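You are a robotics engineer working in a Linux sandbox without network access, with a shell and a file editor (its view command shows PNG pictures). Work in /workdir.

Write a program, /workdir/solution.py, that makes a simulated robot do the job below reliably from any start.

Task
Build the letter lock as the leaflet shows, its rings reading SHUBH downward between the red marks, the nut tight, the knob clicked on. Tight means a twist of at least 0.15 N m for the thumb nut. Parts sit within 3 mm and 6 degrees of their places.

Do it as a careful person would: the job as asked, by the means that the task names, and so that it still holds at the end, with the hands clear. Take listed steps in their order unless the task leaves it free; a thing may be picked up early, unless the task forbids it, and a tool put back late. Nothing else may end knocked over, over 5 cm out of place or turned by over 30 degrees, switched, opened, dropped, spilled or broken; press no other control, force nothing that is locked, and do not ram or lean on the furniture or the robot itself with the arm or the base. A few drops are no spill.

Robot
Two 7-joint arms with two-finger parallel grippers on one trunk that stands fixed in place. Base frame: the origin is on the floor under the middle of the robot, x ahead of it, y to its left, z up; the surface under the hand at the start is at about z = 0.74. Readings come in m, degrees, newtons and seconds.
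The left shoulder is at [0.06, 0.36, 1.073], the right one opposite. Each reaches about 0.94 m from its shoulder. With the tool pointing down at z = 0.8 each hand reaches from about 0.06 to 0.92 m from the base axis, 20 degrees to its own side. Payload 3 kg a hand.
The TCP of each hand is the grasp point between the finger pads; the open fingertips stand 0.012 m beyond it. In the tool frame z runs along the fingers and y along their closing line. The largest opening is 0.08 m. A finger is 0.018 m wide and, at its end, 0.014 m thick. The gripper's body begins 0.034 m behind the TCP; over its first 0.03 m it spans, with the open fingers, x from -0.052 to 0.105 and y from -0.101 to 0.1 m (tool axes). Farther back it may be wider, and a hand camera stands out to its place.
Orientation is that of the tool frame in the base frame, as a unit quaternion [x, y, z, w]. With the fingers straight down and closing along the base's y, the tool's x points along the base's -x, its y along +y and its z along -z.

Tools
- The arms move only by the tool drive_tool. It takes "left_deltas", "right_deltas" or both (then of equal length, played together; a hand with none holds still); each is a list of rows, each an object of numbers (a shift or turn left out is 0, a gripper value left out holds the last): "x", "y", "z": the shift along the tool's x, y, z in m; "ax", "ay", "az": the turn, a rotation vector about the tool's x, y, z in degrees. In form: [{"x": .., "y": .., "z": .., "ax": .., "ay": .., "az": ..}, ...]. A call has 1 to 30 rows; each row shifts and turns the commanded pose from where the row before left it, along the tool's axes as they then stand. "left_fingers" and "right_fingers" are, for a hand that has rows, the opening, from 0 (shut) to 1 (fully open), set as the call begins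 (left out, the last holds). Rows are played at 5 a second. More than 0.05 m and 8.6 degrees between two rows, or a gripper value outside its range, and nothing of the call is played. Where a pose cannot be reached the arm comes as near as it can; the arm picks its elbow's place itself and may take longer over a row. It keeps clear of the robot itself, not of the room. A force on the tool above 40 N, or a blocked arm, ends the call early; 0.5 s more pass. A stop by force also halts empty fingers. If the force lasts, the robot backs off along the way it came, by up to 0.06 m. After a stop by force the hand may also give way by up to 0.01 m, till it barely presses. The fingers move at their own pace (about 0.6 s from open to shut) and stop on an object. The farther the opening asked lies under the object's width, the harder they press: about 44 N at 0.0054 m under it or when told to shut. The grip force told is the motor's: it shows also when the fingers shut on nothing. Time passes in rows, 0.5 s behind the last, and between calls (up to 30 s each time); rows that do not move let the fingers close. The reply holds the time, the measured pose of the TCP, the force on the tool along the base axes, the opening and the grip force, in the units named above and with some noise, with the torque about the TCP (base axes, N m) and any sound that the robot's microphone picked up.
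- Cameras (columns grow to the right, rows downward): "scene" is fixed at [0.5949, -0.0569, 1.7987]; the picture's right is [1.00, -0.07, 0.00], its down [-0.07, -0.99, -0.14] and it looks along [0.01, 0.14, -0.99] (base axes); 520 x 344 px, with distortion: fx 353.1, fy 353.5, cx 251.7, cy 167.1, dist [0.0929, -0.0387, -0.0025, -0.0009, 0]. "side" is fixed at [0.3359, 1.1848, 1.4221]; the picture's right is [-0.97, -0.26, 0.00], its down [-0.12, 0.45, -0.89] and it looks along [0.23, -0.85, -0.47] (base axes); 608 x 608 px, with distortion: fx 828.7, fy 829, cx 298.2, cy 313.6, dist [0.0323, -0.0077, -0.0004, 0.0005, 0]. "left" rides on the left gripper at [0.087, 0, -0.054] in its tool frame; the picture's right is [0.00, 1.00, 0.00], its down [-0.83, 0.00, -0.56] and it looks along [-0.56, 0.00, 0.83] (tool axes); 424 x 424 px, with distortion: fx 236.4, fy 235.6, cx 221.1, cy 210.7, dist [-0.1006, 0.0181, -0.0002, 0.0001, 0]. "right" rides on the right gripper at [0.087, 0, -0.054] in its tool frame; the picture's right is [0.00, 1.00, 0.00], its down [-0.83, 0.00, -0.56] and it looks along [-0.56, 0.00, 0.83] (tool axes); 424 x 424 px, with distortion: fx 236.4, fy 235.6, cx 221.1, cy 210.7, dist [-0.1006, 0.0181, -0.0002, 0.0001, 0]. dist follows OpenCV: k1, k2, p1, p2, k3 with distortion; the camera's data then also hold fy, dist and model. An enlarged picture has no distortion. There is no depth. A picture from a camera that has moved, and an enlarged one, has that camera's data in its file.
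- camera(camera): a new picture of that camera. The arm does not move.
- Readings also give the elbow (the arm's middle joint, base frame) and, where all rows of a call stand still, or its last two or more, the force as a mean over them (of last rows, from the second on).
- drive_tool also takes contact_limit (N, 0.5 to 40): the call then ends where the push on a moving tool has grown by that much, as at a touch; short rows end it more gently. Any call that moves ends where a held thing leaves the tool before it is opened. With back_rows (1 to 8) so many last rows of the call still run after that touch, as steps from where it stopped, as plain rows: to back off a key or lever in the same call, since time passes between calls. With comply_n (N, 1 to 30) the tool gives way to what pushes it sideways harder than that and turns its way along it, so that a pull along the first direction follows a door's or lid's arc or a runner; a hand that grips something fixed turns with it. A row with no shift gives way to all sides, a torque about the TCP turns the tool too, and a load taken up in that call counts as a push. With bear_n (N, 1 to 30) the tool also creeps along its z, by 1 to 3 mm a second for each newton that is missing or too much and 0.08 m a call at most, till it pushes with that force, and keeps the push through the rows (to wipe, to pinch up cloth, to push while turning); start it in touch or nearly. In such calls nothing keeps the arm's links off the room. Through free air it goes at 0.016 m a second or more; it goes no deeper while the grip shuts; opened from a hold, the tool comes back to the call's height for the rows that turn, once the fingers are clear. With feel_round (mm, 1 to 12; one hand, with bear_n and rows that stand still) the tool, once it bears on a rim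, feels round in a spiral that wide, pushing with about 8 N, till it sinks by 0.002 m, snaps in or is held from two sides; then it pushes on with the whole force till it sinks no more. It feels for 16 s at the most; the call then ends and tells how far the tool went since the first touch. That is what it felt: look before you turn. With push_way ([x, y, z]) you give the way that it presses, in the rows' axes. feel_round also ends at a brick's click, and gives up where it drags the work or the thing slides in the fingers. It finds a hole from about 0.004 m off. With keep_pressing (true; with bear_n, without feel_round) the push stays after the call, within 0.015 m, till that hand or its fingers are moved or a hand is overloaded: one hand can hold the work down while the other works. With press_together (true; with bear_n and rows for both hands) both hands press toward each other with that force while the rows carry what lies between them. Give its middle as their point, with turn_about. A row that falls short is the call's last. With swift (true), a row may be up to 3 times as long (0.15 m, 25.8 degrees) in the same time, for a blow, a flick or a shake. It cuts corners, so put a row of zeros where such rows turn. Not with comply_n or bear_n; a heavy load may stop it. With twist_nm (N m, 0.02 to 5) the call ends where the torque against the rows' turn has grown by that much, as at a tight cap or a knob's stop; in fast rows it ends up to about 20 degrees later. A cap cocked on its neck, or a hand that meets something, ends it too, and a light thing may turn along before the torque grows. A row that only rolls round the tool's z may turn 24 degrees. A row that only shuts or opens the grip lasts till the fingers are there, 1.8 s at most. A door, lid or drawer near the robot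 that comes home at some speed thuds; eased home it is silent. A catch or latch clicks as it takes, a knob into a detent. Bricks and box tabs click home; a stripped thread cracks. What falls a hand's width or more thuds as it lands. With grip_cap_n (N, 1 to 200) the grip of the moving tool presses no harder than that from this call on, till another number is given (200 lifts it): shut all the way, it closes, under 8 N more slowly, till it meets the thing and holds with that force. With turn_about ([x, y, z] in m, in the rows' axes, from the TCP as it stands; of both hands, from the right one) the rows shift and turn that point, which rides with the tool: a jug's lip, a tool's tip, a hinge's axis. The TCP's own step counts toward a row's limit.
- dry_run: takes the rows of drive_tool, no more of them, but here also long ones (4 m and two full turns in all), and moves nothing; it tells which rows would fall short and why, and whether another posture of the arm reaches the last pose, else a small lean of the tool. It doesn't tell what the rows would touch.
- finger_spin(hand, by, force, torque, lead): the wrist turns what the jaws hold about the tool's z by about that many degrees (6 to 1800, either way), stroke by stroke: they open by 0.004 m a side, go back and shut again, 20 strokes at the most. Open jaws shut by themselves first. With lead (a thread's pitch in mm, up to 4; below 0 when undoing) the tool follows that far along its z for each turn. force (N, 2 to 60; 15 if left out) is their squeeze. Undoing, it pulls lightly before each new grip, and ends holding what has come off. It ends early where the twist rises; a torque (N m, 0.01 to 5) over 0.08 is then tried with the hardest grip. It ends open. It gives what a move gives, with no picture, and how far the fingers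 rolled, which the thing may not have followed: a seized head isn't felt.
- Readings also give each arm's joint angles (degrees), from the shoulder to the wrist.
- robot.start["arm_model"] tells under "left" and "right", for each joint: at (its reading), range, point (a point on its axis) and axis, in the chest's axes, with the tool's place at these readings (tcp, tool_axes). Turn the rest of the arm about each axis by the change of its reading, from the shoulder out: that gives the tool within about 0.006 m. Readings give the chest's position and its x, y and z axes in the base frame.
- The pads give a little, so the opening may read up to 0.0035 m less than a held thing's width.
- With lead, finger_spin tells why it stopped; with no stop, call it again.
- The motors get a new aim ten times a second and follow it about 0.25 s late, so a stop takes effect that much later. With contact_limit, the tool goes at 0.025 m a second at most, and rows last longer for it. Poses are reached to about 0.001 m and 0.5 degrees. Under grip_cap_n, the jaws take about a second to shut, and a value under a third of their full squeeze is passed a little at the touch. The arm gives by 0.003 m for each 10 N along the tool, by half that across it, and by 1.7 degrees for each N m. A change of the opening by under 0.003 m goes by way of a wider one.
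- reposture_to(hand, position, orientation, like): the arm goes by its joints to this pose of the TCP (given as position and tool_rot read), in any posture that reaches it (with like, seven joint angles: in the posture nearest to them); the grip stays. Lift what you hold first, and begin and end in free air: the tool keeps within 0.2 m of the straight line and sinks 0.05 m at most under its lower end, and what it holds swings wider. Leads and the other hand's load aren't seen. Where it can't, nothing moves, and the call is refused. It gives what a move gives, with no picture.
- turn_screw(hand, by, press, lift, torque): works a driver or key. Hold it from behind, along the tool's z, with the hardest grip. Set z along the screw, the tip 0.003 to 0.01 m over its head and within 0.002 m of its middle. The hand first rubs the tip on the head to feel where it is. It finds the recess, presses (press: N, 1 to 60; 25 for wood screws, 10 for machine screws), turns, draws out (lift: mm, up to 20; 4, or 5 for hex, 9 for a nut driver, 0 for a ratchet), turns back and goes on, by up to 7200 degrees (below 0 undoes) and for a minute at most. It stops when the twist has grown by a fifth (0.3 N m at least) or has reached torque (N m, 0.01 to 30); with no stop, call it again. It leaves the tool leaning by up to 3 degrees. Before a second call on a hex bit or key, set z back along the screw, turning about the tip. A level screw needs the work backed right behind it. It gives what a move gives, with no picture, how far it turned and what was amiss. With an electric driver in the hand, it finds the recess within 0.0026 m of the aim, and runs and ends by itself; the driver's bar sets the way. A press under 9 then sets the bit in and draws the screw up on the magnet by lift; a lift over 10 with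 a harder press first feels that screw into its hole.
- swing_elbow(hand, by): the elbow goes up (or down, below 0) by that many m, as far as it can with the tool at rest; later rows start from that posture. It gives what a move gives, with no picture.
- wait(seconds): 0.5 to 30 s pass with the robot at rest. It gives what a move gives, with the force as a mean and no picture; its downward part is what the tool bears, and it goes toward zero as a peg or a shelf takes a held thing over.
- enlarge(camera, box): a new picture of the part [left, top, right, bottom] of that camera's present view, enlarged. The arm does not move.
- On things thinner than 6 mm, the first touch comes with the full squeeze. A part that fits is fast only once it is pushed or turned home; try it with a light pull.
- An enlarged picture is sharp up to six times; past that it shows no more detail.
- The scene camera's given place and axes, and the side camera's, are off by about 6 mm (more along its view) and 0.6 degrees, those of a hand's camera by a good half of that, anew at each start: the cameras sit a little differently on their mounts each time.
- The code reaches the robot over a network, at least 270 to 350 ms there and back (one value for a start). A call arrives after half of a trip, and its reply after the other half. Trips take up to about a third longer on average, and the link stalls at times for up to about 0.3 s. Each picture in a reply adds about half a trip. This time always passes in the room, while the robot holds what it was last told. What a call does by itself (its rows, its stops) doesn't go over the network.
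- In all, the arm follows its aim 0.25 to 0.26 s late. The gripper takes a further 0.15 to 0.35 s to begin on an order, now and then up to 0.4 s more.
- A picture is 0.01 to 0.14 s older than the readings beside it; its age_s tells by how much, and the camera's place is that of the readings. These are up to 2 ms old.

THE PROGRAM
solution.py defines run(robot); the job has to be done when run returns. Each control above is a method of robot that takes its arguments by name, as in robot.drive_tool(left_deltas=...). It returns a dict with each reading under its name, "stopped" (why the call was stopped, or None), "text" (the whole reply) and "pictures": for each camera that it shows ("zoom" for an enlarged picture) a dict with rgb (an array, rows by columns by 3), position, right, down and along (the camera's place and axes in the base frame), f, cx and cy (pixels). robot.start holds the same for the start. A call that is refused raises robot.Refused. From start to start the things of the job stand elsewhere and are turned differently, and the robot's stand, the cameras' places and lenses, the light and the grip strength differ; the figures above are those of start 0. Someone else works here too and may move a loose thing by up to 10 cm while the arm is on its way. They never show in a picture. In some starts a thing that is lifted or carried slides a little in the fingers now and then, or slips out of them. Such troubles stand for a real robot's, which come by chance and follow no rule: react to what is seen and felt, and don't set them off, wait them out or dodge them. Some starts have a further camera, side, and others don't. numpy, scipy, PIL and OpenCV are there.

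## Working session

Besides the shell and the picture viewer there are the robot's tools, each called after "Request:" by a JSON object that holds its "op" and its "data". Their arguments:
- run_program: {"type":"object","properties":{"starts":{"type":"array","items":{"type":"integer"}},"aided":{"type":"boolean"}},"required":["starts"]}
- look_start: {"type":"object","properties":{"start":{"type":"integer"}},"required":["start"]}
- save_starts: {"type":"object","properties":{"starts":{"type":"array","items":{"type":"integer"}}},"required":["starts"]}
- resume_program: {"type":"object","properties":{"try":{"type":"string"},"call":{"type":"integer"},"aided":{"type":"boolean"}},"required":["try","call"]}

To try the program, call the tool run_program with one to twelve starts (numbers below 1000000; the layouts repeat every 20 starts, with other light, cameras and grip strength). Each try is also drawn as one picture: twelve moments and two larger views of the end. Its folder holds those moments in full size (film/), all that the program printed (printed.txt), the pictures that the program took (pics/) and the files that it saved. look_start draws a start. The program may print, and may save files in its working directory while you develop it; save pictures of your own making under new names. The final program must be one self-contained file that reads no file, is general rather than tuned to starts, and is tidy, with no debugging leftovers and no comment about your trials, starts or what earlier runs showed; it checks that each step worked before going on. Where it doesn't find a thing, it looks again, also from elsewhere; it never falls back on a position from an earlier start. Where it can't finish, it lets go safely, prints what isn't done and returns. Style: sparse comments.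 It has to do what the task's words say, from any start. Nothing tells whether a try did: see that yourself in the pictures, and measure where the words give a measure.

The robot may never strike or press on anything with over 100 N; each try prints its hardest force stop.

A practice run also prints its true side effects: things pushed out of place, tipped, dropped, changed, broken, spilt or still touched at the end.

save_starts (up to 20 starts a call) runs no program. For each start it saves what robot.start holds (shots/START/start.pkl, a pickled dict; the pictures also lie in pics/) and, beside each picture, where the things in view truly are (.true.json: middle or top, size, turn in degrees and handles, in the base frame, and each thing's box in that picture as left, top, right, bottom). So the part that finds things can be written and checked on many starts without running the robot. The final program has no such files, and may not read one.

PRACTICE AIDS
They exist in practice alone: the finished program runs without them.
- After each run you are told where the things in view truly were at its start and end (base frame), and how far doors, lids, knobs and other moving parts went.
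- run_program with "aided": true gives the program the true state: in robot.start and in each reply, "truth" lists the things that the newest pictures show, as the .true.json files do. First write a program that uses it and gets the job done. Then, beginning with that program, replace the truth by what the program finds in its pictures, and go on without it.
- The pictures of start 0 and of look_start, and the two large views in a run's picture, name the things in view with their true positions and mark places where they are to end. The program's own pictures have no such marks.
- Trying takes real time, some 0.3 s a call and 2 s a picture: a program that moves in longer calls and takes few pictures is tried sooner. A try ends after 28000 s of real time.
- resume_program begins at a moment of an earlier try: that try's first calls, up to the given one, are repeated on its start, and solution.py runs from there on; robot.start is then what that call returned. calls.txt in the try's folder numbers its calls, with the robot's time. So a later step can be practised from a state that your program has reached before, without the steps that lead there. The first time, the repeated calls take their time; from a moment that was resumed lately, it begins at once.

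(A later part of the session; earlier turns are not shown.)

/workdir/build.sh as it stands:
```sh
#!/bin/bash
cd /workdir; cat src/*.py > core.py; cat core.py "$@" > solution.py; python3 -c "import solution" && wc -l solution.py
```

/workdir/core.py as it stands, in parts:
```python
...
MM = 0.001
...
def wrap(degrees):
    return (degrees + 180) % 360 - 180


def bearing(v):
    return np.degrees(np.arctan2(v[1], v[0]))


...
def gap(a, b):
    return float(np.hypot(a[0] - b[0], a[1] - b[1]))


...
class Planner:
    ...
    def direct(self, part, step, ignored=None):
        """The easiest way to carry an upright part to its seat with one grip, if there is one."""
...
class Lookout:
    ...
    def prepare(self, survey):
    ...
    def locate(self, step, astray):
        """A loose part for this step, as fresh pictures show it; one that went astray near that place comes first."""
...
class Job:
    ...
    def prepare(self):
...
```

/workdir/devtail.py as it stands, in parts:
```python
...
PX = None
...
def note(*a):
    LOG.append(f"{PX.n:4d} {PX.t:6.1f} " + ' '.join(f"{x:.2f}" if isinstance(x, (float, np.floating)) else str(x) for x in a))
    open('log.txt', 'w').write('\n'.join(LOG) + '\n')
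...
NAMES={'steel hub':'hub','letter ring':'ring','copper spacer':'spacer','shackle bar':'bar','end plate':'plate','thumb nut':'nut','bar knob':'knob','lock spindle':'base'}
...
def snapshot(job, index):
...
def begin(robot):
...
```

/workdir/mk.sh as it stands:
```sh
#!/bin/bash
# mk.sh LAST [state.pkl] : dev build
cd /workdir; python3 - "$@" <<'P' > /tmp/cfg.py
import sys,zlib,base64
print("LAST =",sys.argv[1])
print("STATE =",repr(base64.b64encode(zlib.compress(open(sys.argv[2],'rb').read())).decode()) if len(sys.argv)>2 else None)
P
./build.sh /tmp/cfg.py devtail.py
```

View /workdir/runs/019_start77/film.png

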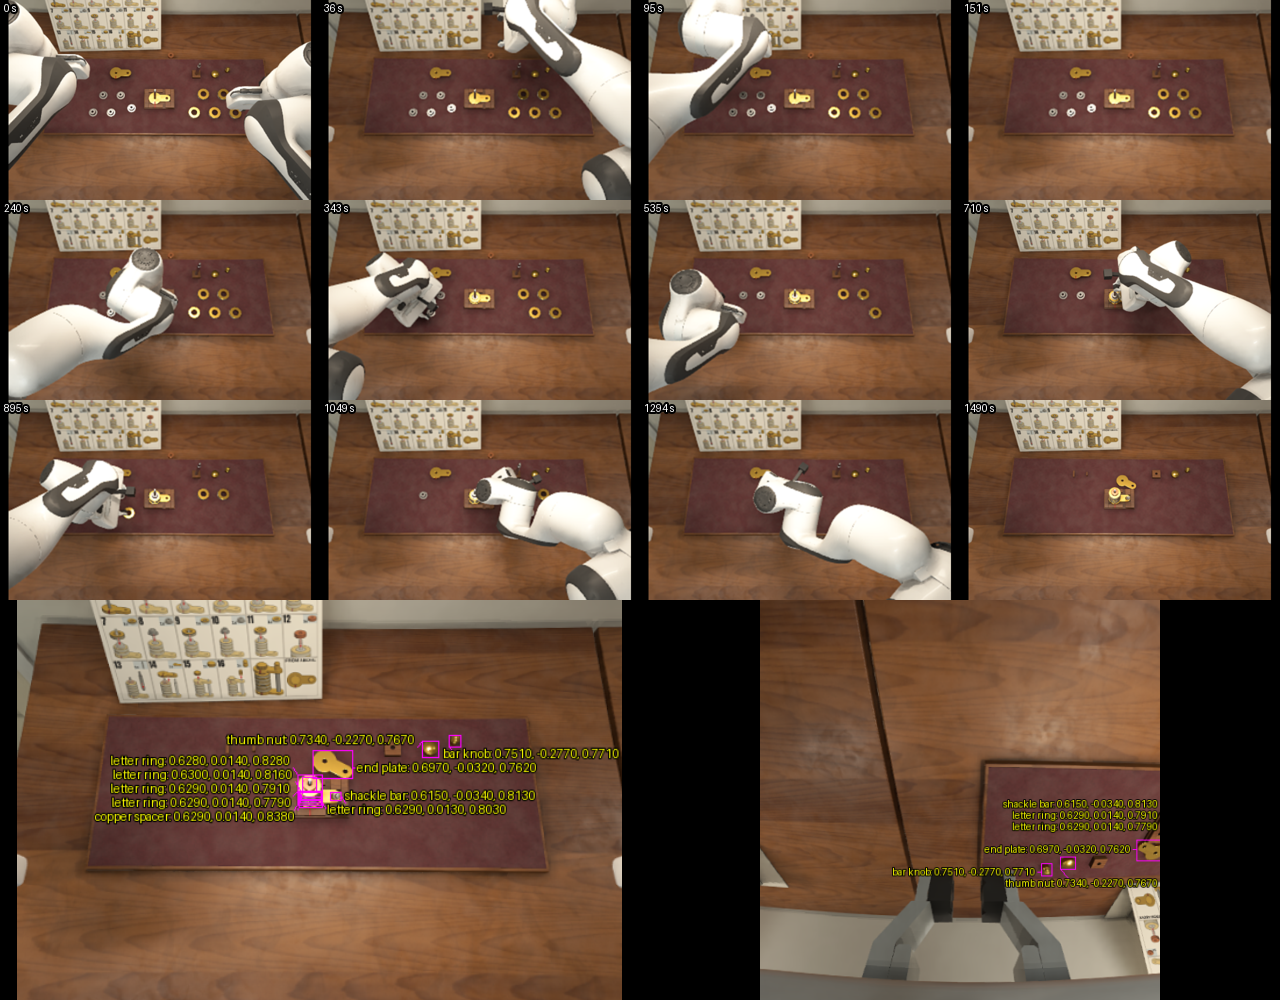

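```bash
cd /workdir && for d in runs/016_* runs/019_*; do echo "--- $d"; grep -E "INJECT|yaws|thud" $d/log.txt | sed -E 's/array//g' | awk '/yaws/{s=$0; sub(/.*yaws/,"",s); if (flag) print "     after:", s; flag=0; last=s; next} {if(!flag) print "     before:", last; print substr($0,1,120); flag=1}'; done | cut -c1-130
```

```text
--- runs/016_start40
     before:  [0.5] [-90.0]
 140  330.6 INJECT hub at [646.1 135.9 891.5] [(([647., 138., 785.]), 32)]
     after:  [0.5] [-90.0]
     before:  [0.5, 0.5, -0.5] [-90.0]
 338  791.9 INJECT hub at [629.3  85.5 896.3] [(([640., 179., 764.]), 0)]
 365  866.1 INJECT hub at [630.2 141.1 892.2] [(([634., 196., 764.]), 0)]
 395  944.0 INJECT hub at [630.3 115.5 892.9] [(([629., 113., 816.]), 0)]
     after:  [0.5, 0.5, 0.5] [-90.0]
     before:  [0.5, 0.5, 0.5, -0.5] [-90.0]
 450 1076.8 INJECT hub at [639.8 137.5 893.1] [(([695., 124., 764.]), 180)]
     after:  [0.5, 0.5, 0.5, -0.5] [-90.0]
--- runs/016_start41
     before: 
  78  184.2 INJECT hub at [705.3 -19.9 892. ] [(([705., -20., 778.]), 3)]
     after:  [0.5] [-91.0]
     before:  [0.5, 0.5, -0.5] [-91.0]
 318  758.9 INJECT hub at [731.9 -34.4 896.6] [(([775.,  11., 769.]), 120)]
     after:  [0.5, 0.5, -0.5] [-91.0]
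     before:  [0.5, 0.5, -0.5, 2.5] [-91.0]
   [573 drive_tool] stopped in row 26 (right hand): the held thing left the tool; the commanded pose is now the measured
     after:  [0.5, 0.5, -0.5, 2.5] [-91.0]
     before:  [0.5, 0.5, -0.5, 2.5] [-91.0]
 643 1727.9 INJECT ring at [730.1 -34.6 892.1] []
     after:  [0.5, 0.5, -0.5, 2.5, 0.5] [-91.0]
     before:  [0.5, 0.5, -0.5, 2.5, 0.5] [-91.0]
 668 1786.2 INJECT spacer at [727.2  -9.  892.5] [(([758.,  51., 762.]), 0)]
     after:  [0.5, 0.5, -0.5, 2.5, 0.5] [-91.0]
     before:  [0.5, 0.5, -0.5, 2.5, 0.5] [-91.0]
 736 1947.9 INJECT bar at [730.2 -84.1 942.5] [(([729., -82., 813.]), 0)]
     after:  [0.5, 0.5, -0.5, 2.5, -0.5] [-91.0]
--- runs/016_start43
     before:  [0.5] [-90.0]
 191  439.4 INJECT ring at [ 574.8 -292.5  866.2] [(([529., -87., 763.]), 0), (([ 575., -293.,  763.]), 0)]
     after:  [0.5, 0.5] [-90.0]
     before:  [0.5, 0.5] [-90.0]
 290  678.9 INJECT ring at [ 640.  -164.5  901.4] [(([529., -87., 763.]), 0), (([ 645., -162.,  763.]), 0)]
     after:  [0.5, 0.5, 0.5] [-90.0]
     before:  [0.5, 1.5, 0.5, 0.5] [-90.0]
 443 1066.0 INJECT hub at [646.5  35.4 893.9] [(([650.,  45., 778.]), 3)]
 470 1137.4 INJECT hub at [650.   45.5 892.6] [(([651.,  45., 778.]), 3)]
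     after:  [0.5, 0.5, 0.5, 0.5] [-90.0]
     before:  [0.5, 0.5, 0.5, 0.5, -0.5] [-90.0]
 642 1560.2 INJECT spacer at [622.8 -38.7 893.1] [(([600., -85., 762.]), 180)]
     after:  [0.5, 0.5, 0.5, 0.5, -0.5] [-90.0]
--- runs/016_start45
     before:  [0.5, 0.5, -0.5, -0.5] [-91.0]
 423 1025.8 INJECT hub at [623.7 198.  896.5] [(([624., 198., 764.]), 0)]
     after:  [0.5, 0.5, -0.5, 0.5] [-90.0]
--- runs/016_start46
     before:  [0.5] [-89.0]
 142  335.9 INJECT hub at [624.7 180.9 867.2] [(([624., 181., 764.]), 0)]
     after:  [0.5] [-89.0]
     before:  [0.5, -0.5] [-89.0]
 274  634.8 INJECT ring at [ 648.4 -200.1  895.5] [(([ 638., -238.,  763.]), 0)]
     after:  [0.5, -0.5, 0.5] [-89.0]
     before:  [0.5, -0.5, 0.5, -0.5, 0.5] [-89.0]
 467 1085.3 INJECT spacer at [676.2  13.2 890.2] [(([626.,  26., 762.]), 0)]
--- runs/016_start47
     before: 
 123  291.0 INJECT ring at [629.2 -20.5 891.9] [(([629., -22., 778.]), 2)]
     after:  [0.5] [-91.0]
     before:  [0.5] [-90.0]
 226  561.8 INJECT ring at [ 578.1 -233.3  896.3] [(([ 580., -250.,  763.]), 0)]
     after:  [1.5, 0.5] [-90.0]
     before:  [1.5, 0.5] [-90.0]
 286  711.8 INJECT hub at [648.9  34.1 892.8] [(([634., 118., 764.]), 0)]
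     after:  [1.5, 1.5] [-90.0]
     before:  [1.5, 1.5, 0.5] [-90.0]
 381  956.9 INJECT hub at [642.7 145.  892.6] [(([642., 145., 764.]), 0)]
     after:  [1.5, 1.5, -0.5] [-90.0]
     before:  [1.5, 1.5, -0.5, -0.5, 0.5] [-90.0]
 546 1342.9 INJECT spacer at [609.5   2.7 888.7] [(([630.,  30., 838.]), 3)]
     after:  [1.5, 1.5, -0.5, -0.5, 0.5] [-90.0]
--- runs/016_start49
     before:  [-0.5] [-90.0]
 152  347.6 INJECT hub at [646.6  36.1 894. ] [(([649.,  35., 785.]), 34)]
 182  433.3 INJECT hub at [ 572.9 -109.3  898. ] [(([579., -98., 764.]), 0)]
     after:  [-0.5] [-90.0]
     before:  [-0.5] [-90.0]
 245  584.8 INJECT ring at [630.8 -23.7 892.5] [(([626., -21., 784.]), 21)]
     after:  [-0.5, 0.5] [-90.0]
     before:  [-0.5, 0.5, -0.5, -0.5] [-90.0]
 459 1096.1 INJECT hub at [652.5  28.4 892.1] [(([656.,  59., 774.]), 49)]
     after:  [-0.5, 0.5, -0.5, -0.5] [-90.0]
     before:  [-0.5, 0.5, -0.5, -0.5, -0.5] [-90.0]
 674 1588.9 INJECT nut at [668.  -19.9 890.3] [(([687., -51., 767.]), 0)]
     after:  [-1.5, -0.5, -1.5, -0.5, -1.5] [-91.0]
--- runs/016_start52
     before:  [0.5] [-90.0]
 188  433.5 INJECT ring at [ 711.9 -136.9  892.4] [(([ 707., -171.,  763.]), 0)]
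     after:  [0.5, 0.5] [-90.0]
     before:  [0.5, 1.5, -1.5, -0.5, 0.5] [-90.0]
 493 1171.6 INJECT spacer at [729.7 -32.4 892.3] [(([727.,  30., 762.]), 0)]
     after:  [0.5, 1.5, -1.5, -0.5, 0.5] [-90.0]
--- runs/016_start53
     before:  [-0.5, -0.5, 2.5] [-90.0]
 300  694.3 INJECT hub at [634.5  39.3 891.8] [(([637., 106., 764.]), 0)]
 328  774.7 INJECT hub at [632.5  41.5 892.2] [(([657., 125., 764.]), 0)]
     after:  [-0.5, -0.5, 2.5] [-90.0]
     before:  [-0.5, -0.5, 2.5, 0.5] [-90.0]
 459 1081.1 INJECT ring at [ 654.3 -132.7  892.4] [(([ 656., -184.,  763.]), 0)]
     after:  [-0.5, -0.5, 2.5, 0.5, -0.5] [-90.0]
     before:  [-1.5, -0.5, 2.5, -0.5, -1.5] [-91.0]
 581 1348.1 INJECT plate at [649.  -29.3 887.9] [(([688.,  44., 768.]), 18)]
--- runs/016_start54
     before: 
 112  257.1 INJECT ring at [683.4 -20.3 890.2] [(([682., -20., 778.]), 2)]
     after:  [0.5] [-90.0]
     before:  [-0.5, -0.5] [-90.0]
 252  615.7 INJECT hub at [678.1  12.7 894.6] [(([702.,  82., 764.]), 0)]
     after:  [-0.5, -0.5] [-90.0]
     before:  [-0.5, -0.5, 0.5] [-90.0]
 350  852.3 INJECT hub at [677.2  13.4 892.8] [(([710.,  69., 769.]), 120)]
     after:  [-0.5, -0.5, 0.5] [-90.0]
     before:  [-0.5, -0.5, 0.5] [-90.0]
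 433 1072.0 INJECT ring at [656.4 -39.1 899.7] [(([664., -37., 777.]), 2)]
     after:  [-0.5, -0.5, 0.5, -0.5] [-90.0]
     before:  [-0.5, -0.5, 0.5, -0.5] [-90.0]
 631 1703.2 INJECT hub at [716.6  73.4 913.8] [(([708.,  72., 769.]), 120)]
--- runs/016_start55
     before: 
 112  250.1 INJECT ring at [680.8  62.4 894.3] [(([692.,   1., 777.]), 178)]
     after:  [0.5] [-89.0]
     before:  [0.5, -1.5, 0.5, -0.5] [-90.0]
 417 1020.1 INJECT hub at [691.6  82.5 895. ] [(([728., 135., 764.]), 0)]
     after:  [0.5, -1.5, 0.5, -0.5] [-90.0]
     before:  [0.5, -1.5, 0.5, -0.5, -0.5] [-90.0]
 508 1233.7 INJECT spacer at [771.1 411.5 889.5] [(([772., 411., 762.]), 0)]
 539 1303.5 INJECT spacer at [703.6  54.9 889.9] [(([799.,  37., 762.]), 0)]
     after:  [0.5, -1.5, 0.5, -0.5, -0.5] [-90.0]
     before:  [0.5, -1.5, 0.5, -0.5, -0.5] [-90.0]
 602 1454.9 INJECT bar at [708.7 -22.5 940.7] [(([ 410., -141.,  747.]), 90)]
     after:  [0.5, -1.5, 0.5, -0.5, -0.5] [-90.0]
--- runs/016_start58
     before: 
 118  256.4 INJECT ring at [639.3  86.7 904.7] [(([627., 103., 771.]), 23)]
 145  351.4 INJECT ring at [622.9 104.7 866.2] [(([625., 102., 770.]), 22)]
     after:  [-0.5] [-89.0]
     before:  [-0.5] [-89.0]
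 231  567.5 INJECT hub at [625.  280.9 867.3] [(([624., 281., 764.]), 0)]
   [256 drive_tool] stopped in row 6 (left hand): the held thing left the tool; the commanded pose is now the measured o
 285  707.1 INJECT hub at [678.9 112.4 891.8] [(([653.,  -9., 769.]), 120)]
     after:  [-0.5] [-89.0]
     before:  [-2.5, -1.5, -0.5, -0.5] [-91.0]
   [1146 drive_tool] stopped in row 9 (right hand): the held thing left the tool; the commanded pose is now the measured
     after:  [-2.5, -1.5, -0.5, -0.5, 0.5] [-91.0]
     before:  [-2.5, -1.5, -0.5, -0.5, 0.5] [-91.0]
1206 3419.5 INJECT spacer at [790.5  39.2 894. ] [(([796.,  38., 762.]), 0)]
--- runs/019_start46
     before:  [-0.5, -0.5] [-89.0]
 272  617.9 INJECT ring at [677.4 -20.  890.8] [(([675., -29., 777.]), 0)]
     after:  [-0.5, -0.5, -0.5] [-89.0]
     before:  [-0.5, -0.5, 0.5, 0.5] [-89.0]
   [400 drive_tool] stopped in row 9 (left hand): the held thing left the tool; the commanded pose is now the measured o
     after:  [-0.5, -0.5, 0.5, 0.5] [-89.0]
     before:  [-0.5, -0.5, 0.5, 0.5, 0.5] [-89.0]
 494 1178.8 INJECT spacer at [771.6 -28.1 867.2] [(([771., -27., 762.]), 0)]
     after:  [-0.5, -0.5, 0.5, 0.5, 0.5] [-89.0]
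     before:  [-0.5, -0.5, 0.5, 0.5, 0.5] [-89.0]
 630 1484.3 INJECT nut at [740.7 -75.  891.3] [(([ 755., -110.,  767.]), 0)]
 656 1557.5 INJECT nut at [ 753.3 -110.3  866. ] [(([ 756., -110.,  767.]), 0)]
 684 1624.4 INJECT nut at [670.   40.5 891.4] [(([676.,  33., 859.]), 0)]
   [727 drive_tool] stopped in row 16 (left hand): the held thing left the tool; the commanded pose is now the measured 
     after:  [-1.5, -1.5, -0.5, -0.5, -2.5] [-91.0]
--- runs/019_start53
     before: 
 110  246.2 INJECT ring at [581.1 -67.8 891.4] [(([ 576., -104.,  763.]), 0)]
     after:  [-1.5] [-90.0]
     before:  [-1.5] [-90.0]
 183  419.4 INJECT hub at [629.8  15.5 892.8] [(([691.,  49., 764.]), 0)]
     after:  [-1.5] [-90.0]
     before:  [-1.5, 0.5, -0.5, -0.5] [-90.0]
 412  957.0 INJECT hub at [653.4 122.5 893.3] [(([652., 164., 764.]), 0)]
     after:  [-1.5, 0.5, -0.5, -0.5] [-90.0]
     before:  [-1.5, 0.5, -0.5, -0.5, -0.5] [-90.0]
 542 1242.3 INJECT bar at [552.8  81.5 950.2] [(([501.,  40., 764.]), 90)]
     after:  [-1.5, 0.5, -0.5, -0.5, -0.5] [-90.0]
     before:  [-1.5, 0.5, 1.5, 1.5, 0.5] [-90.0]
 663 1567.3 INJECT nut at [ 703.4 -142.7  890.3] [(([ 702., -215.,  767.]), 180)]
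   [685 drive_tool] None HEARD thud
     after:  [-2.5, -0.5, -0.5, -1.5, -1.5] [-91.0]
--- runs/019_start54
     before:  [-0.5, 0.5, 0.5, 0.5, 1.5] [-89.0]
 490 1126.4 INJECT plate at [725.8  53.8 891.3] [(([747.,  92., 762.]), 0)]
     after:  [-0.5, 0.5, 0.5, 0.5, 1.5] [-89.0]
     before:  [-0.5, 0.5, 0.5, 0.5, 1.5] [-89.0]
 552 1261.7 INJECT nut at [694.1  34.4 889.2] [(([709.,  51., 780.]), 180)]
     after:  [-1.5, -0.5, -0.5, -0.5, 0.5] [-90.0]
     before:  [-1.5, -0.5, -0.5, -0.5, 0.5] [-90.0]
 670 1741.8 INJECT knob at [678.9 -56.1 895.6] [(([680., -59., 784.]), 0)]
     after:  [-1.5, -1.5, -1.5, -1.5, -0.5] [-91.0]
--- runs/019_start58
     before: 
  74  155.3 INJECT hub at [682.2 155.  893.1] [(([654., 185., 764.]), 0)]
     after:  [-0.5] [-90.0]
     before:  [-0.5] [-90.0]
 174  396.1 INJECT hub at [696.2 138.5 897.9] [(([689., 163., 772.]), 34)]
     after:  [-1.5] [-90.0]
     before:  [-1.5] [-90.0]
 267  624.7 INJECT ring at [683.5  79.5 890.5] [(([675.,  23., 770.]), 21)]
 335  812.3 INJECT ring at [679.  114.7 894.5] [(([704., 250., 772.]), 153)]
     after:  [8.5, 0.5] [-90.0]
     before:  [8.5, 0.5] [-90.0]
 414 1025.0 INJECT hub at [688.3 181.  893.6] [(([676., 230., 773.]), 45), (([696., 250., 764.]), 0)]
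     after:  [7.5, -0.5] [-91.0]
     before:  [7.5, -0.5] [-91.0]
   [523 drive_tool] stopped in row 11 (right hand): the held thing left the tool; the commanded pose is now the measured
     after:  [7.5, 0.5, -0.5] [-91.0]
--- runs/019_start62
     before: 
 135  312.2 INJECT ring at [629.1  66.8 892.3] []
     after:  [-1.5] [-90.0]
     before:  [-1.5, -0.5, -0.5] [-90.0]
 323  746.4 INJECT ring at [ 646.7 -127.1  870.2] [(([ 647., -127.,  763.]), 0)]
     after:  [-1.5, -0.5, -0.5, -0.5] [-90.0]
     before:  [-1.5, -0.5, -0.5, -0.5] [-90.0]
 441 1031.8 INJECT ring at [609.2  91.1 893. ] [(([626.,   7., 777.]), 178)]
 471 1123.6 INJECT ring at [630.3 140.1 959.5] [(([636., 122., 770.]), 161)]
--- runs/019_start64
     before:  [-0.5] [-90.0]
 149  328.7 INJECT hub at [693.9 134.4 893.3] [(([692., 143., 784.]), 30)]
     after:  [0.5] [-89.0]
     before:  [0.5] [-89.0]
 249  572.0 INJECT ring at [658.4 -26.4 890.9] [(([641., -73., 763.]), 0)]
     after:  [-0.5, -0.5] [-89.0]
     before:  [-0.5, 1.5, 0.5, -0.5, 1.5] [-89.0]
 572 1336.9 INJECT bar at [678.6  48.1 942.1] [(([704.,  95., 778.]), 91)]
--- runs/019_start70
     before:  [-0.5, -0.5] [-90.0]
 207  468.3 INJECT hub at [627.4  62.1 893.1] [(([624.,   9., 778.]), 180)]
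     after:  [-0.5, -0.5] [-90.0]
     before:  [-0.5, -0.5, 0.5, -0.5, 0.5] [-90.0]
 546 1257.4 INJECT plate at [630.1  -8.1 890.8] [(([652., -27., 771.]), 164)]
 573 1318.4 INJECT plate at [ 606.8 -121.6  899.6] [(([ 604., -139.,  762.]), 180)]
 642 1492.5 INJECT plate at [628.6  65.2 889.4] [(([653., 147., 762.]), 180)]
     after:  [-0.5, -0.5, 0.5, -0.5, 0.5] [-90.0]
     before:  [-1.5, -1.5, -0.5, -2.5, -3.5] [-91.0]
 807 2118.3 INJECT knob at [628.8  19.9 890.1] [(([649., -49., 767.]), 90)]
     after:  [-1.5, -1.5, -0.5, -2.5, -3.5] [-91.0]
--- runs/019_start72
     before:  [0.5, 0.5, -0.5, -0.5, -0.5] [-91.0]
 452 1030.1 INJECT bar at [ 727.7 -100.9  942.1] [(([ 716., -154.,  769.]), 98)]
     after:  [0.5, 0.5, -0.5, -0.5, -0.5] [-91.0]
--- runs/019_start74
     before: 
 124  285.1 INJECT ring at [679.9 -26.2 892. ] [(([581., -52., 763.]), 0), (([674., -39., 777.]), 2)]
     after:  [-0.5] [-90.0]
     before:  [-0.5] [-90.0]
 185  452.1 INJECT hub at [687.3  64.5 894.2] [(([672., 109., 764.]), 0)]
     after:  [0.5] [-90.0]
     before:  [-0.5, -0.5, 0.5, -1.5] [-90.0]
 417 1034.1 INJECT hub at [663.3  -5.8 893.2] [(([581., -34., 764.]), 0)]
     after:  [-0.5, -1.5, 0.5, -1.5] [-90.0]
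--- runs/019_start76
     before: 
  75  162.0 INJECT hub at [628.6 113.4 893.2] [(([693., 201., 764.]), 180)]
     after:  [1.5] [-90.0]
     before:  [2.5, 0.5, 0.5, -0.5, 1.5] [-90.0]
 512 1157.1 INJECT bar at [666.7  32.2 942.4] [(([819., 209., 747.]), 90)]
--- runs/019_start77
     before:  [-0.5, -0.5] [-90.0]
 278  630.7 INJECT ring at [ 573.8 -293.8  891.8] [(([ 576., -294.,  763.]), 0)]
 308  705.3 INJECT ring at [628.6   7.2 892. ] [(([633., -17., 791.]), 49)]
     after:  [-0.5, -0.5, -0.5] [-90.0]
     before:  [-0.5, -0.5, -0.5, -0.5, -0.5] [-90.0]
 609 1419.7 INJECT plate at [631.9 -57.  888. ] [(([685., -30., 770.]), 165)]
--- runs/019_start79
     before:  [-0.5] [-91.0]
 145  346.8 INJECT hub at [736.3  37.  892.2] [(([738.,  65., 772.]), 33)]
     after:  [-0.5] [-91.0]
     before:  [-0.5, -0.5, -0.5, -0.5, -0.5] [-91.0]
 601 1433.5 INJECT plate at [711.  128.  822.8] [(([706., 109., 762.]), 0)]
     after:  [-0.5, -0.5, -0.5, -0.5, -0.5] [-91.0]
     before:  [-0.5, -0.5, -0.5, -0.5, -1.5] [-91.0]
 714 1867.4 INJECT knob at [ 786.8 -222.9  893.5] [(([ 799., -251.,  771.]), 0)]
     after:  [-0.5, -0.5, -0.5, -0.5, -1.5] [-91.0]
```

```bash
cd /workdir && cat > percept.py <<'E'
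def run(robot):
    job, first = begin(robot); b = job.bench; out = []
    try:
        job.prepare(); snapshot(job, 0)
        T = [(NAMES[t['name']], np.array(t['centre'])) for t in robot.start['truth'] if t['name'] in NAMES]
        miss = [k for k, c in T if k != 'base' and not any(p.kind == k and gap(p.middle, c) < .006 for p in b.loose)]
        false = [p.kind for p in b.loose if not any(p.kind == k and gap(p.middle, c) < .006 for k, c in T)]
        out.append(f"t{PX.t:.0f} miss {miss} false {false} base {gap(b.base.middle, [c for k, c in T if k == 'base'][0]) / MM:.1f}")
        for index in (1, 13, 14, 11, 12, 10, 0):
            step = job.steps[index]; t0 = PX.t; job.lookout.searches = 0
            try: p = job.lookout.locate(step, None)
            except Trouble as e: out.append(f'{step.kind} FAILED'); continue
            t = min((t for t in PX.last['truth'] if NAMES.get(t['name']) == step.kind), key=lambda t: gap(t['centre'], p.middle))
            e = np.linalg.norm(t['centre'] - p.middle) / MM
            yaw = wrap(bearing(p.frame[:3, 0]) - t['yaw'] + 67.5) if step.letter else 0
            ok = job.planner.direct(p, step) is not None
            out.append(f"{step.kind[:2]} {e:.1f} c{p.clarity:.2f}" + (f" y{yaw:.0f}" if step.letter else '') + (f" SLOW{PX.t - t0:.0f}" if PX.t - t0 > 25 else '') + (f" TILT{p.tilt:.0f}" if p.tilt > 3 else '') + ('' if ok else ' NOPLAN'))
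    except Exception as e:
        import traceback; note(traceback.format_exc()); out.append(repr(e))
    note('RESULT', ' | '.join(out))
E
./mk.sh 15 && ./build.sh /tmp/cfg.py devtail.py percept.py
```

```text
1846 solution.py
1866 solution.py
```

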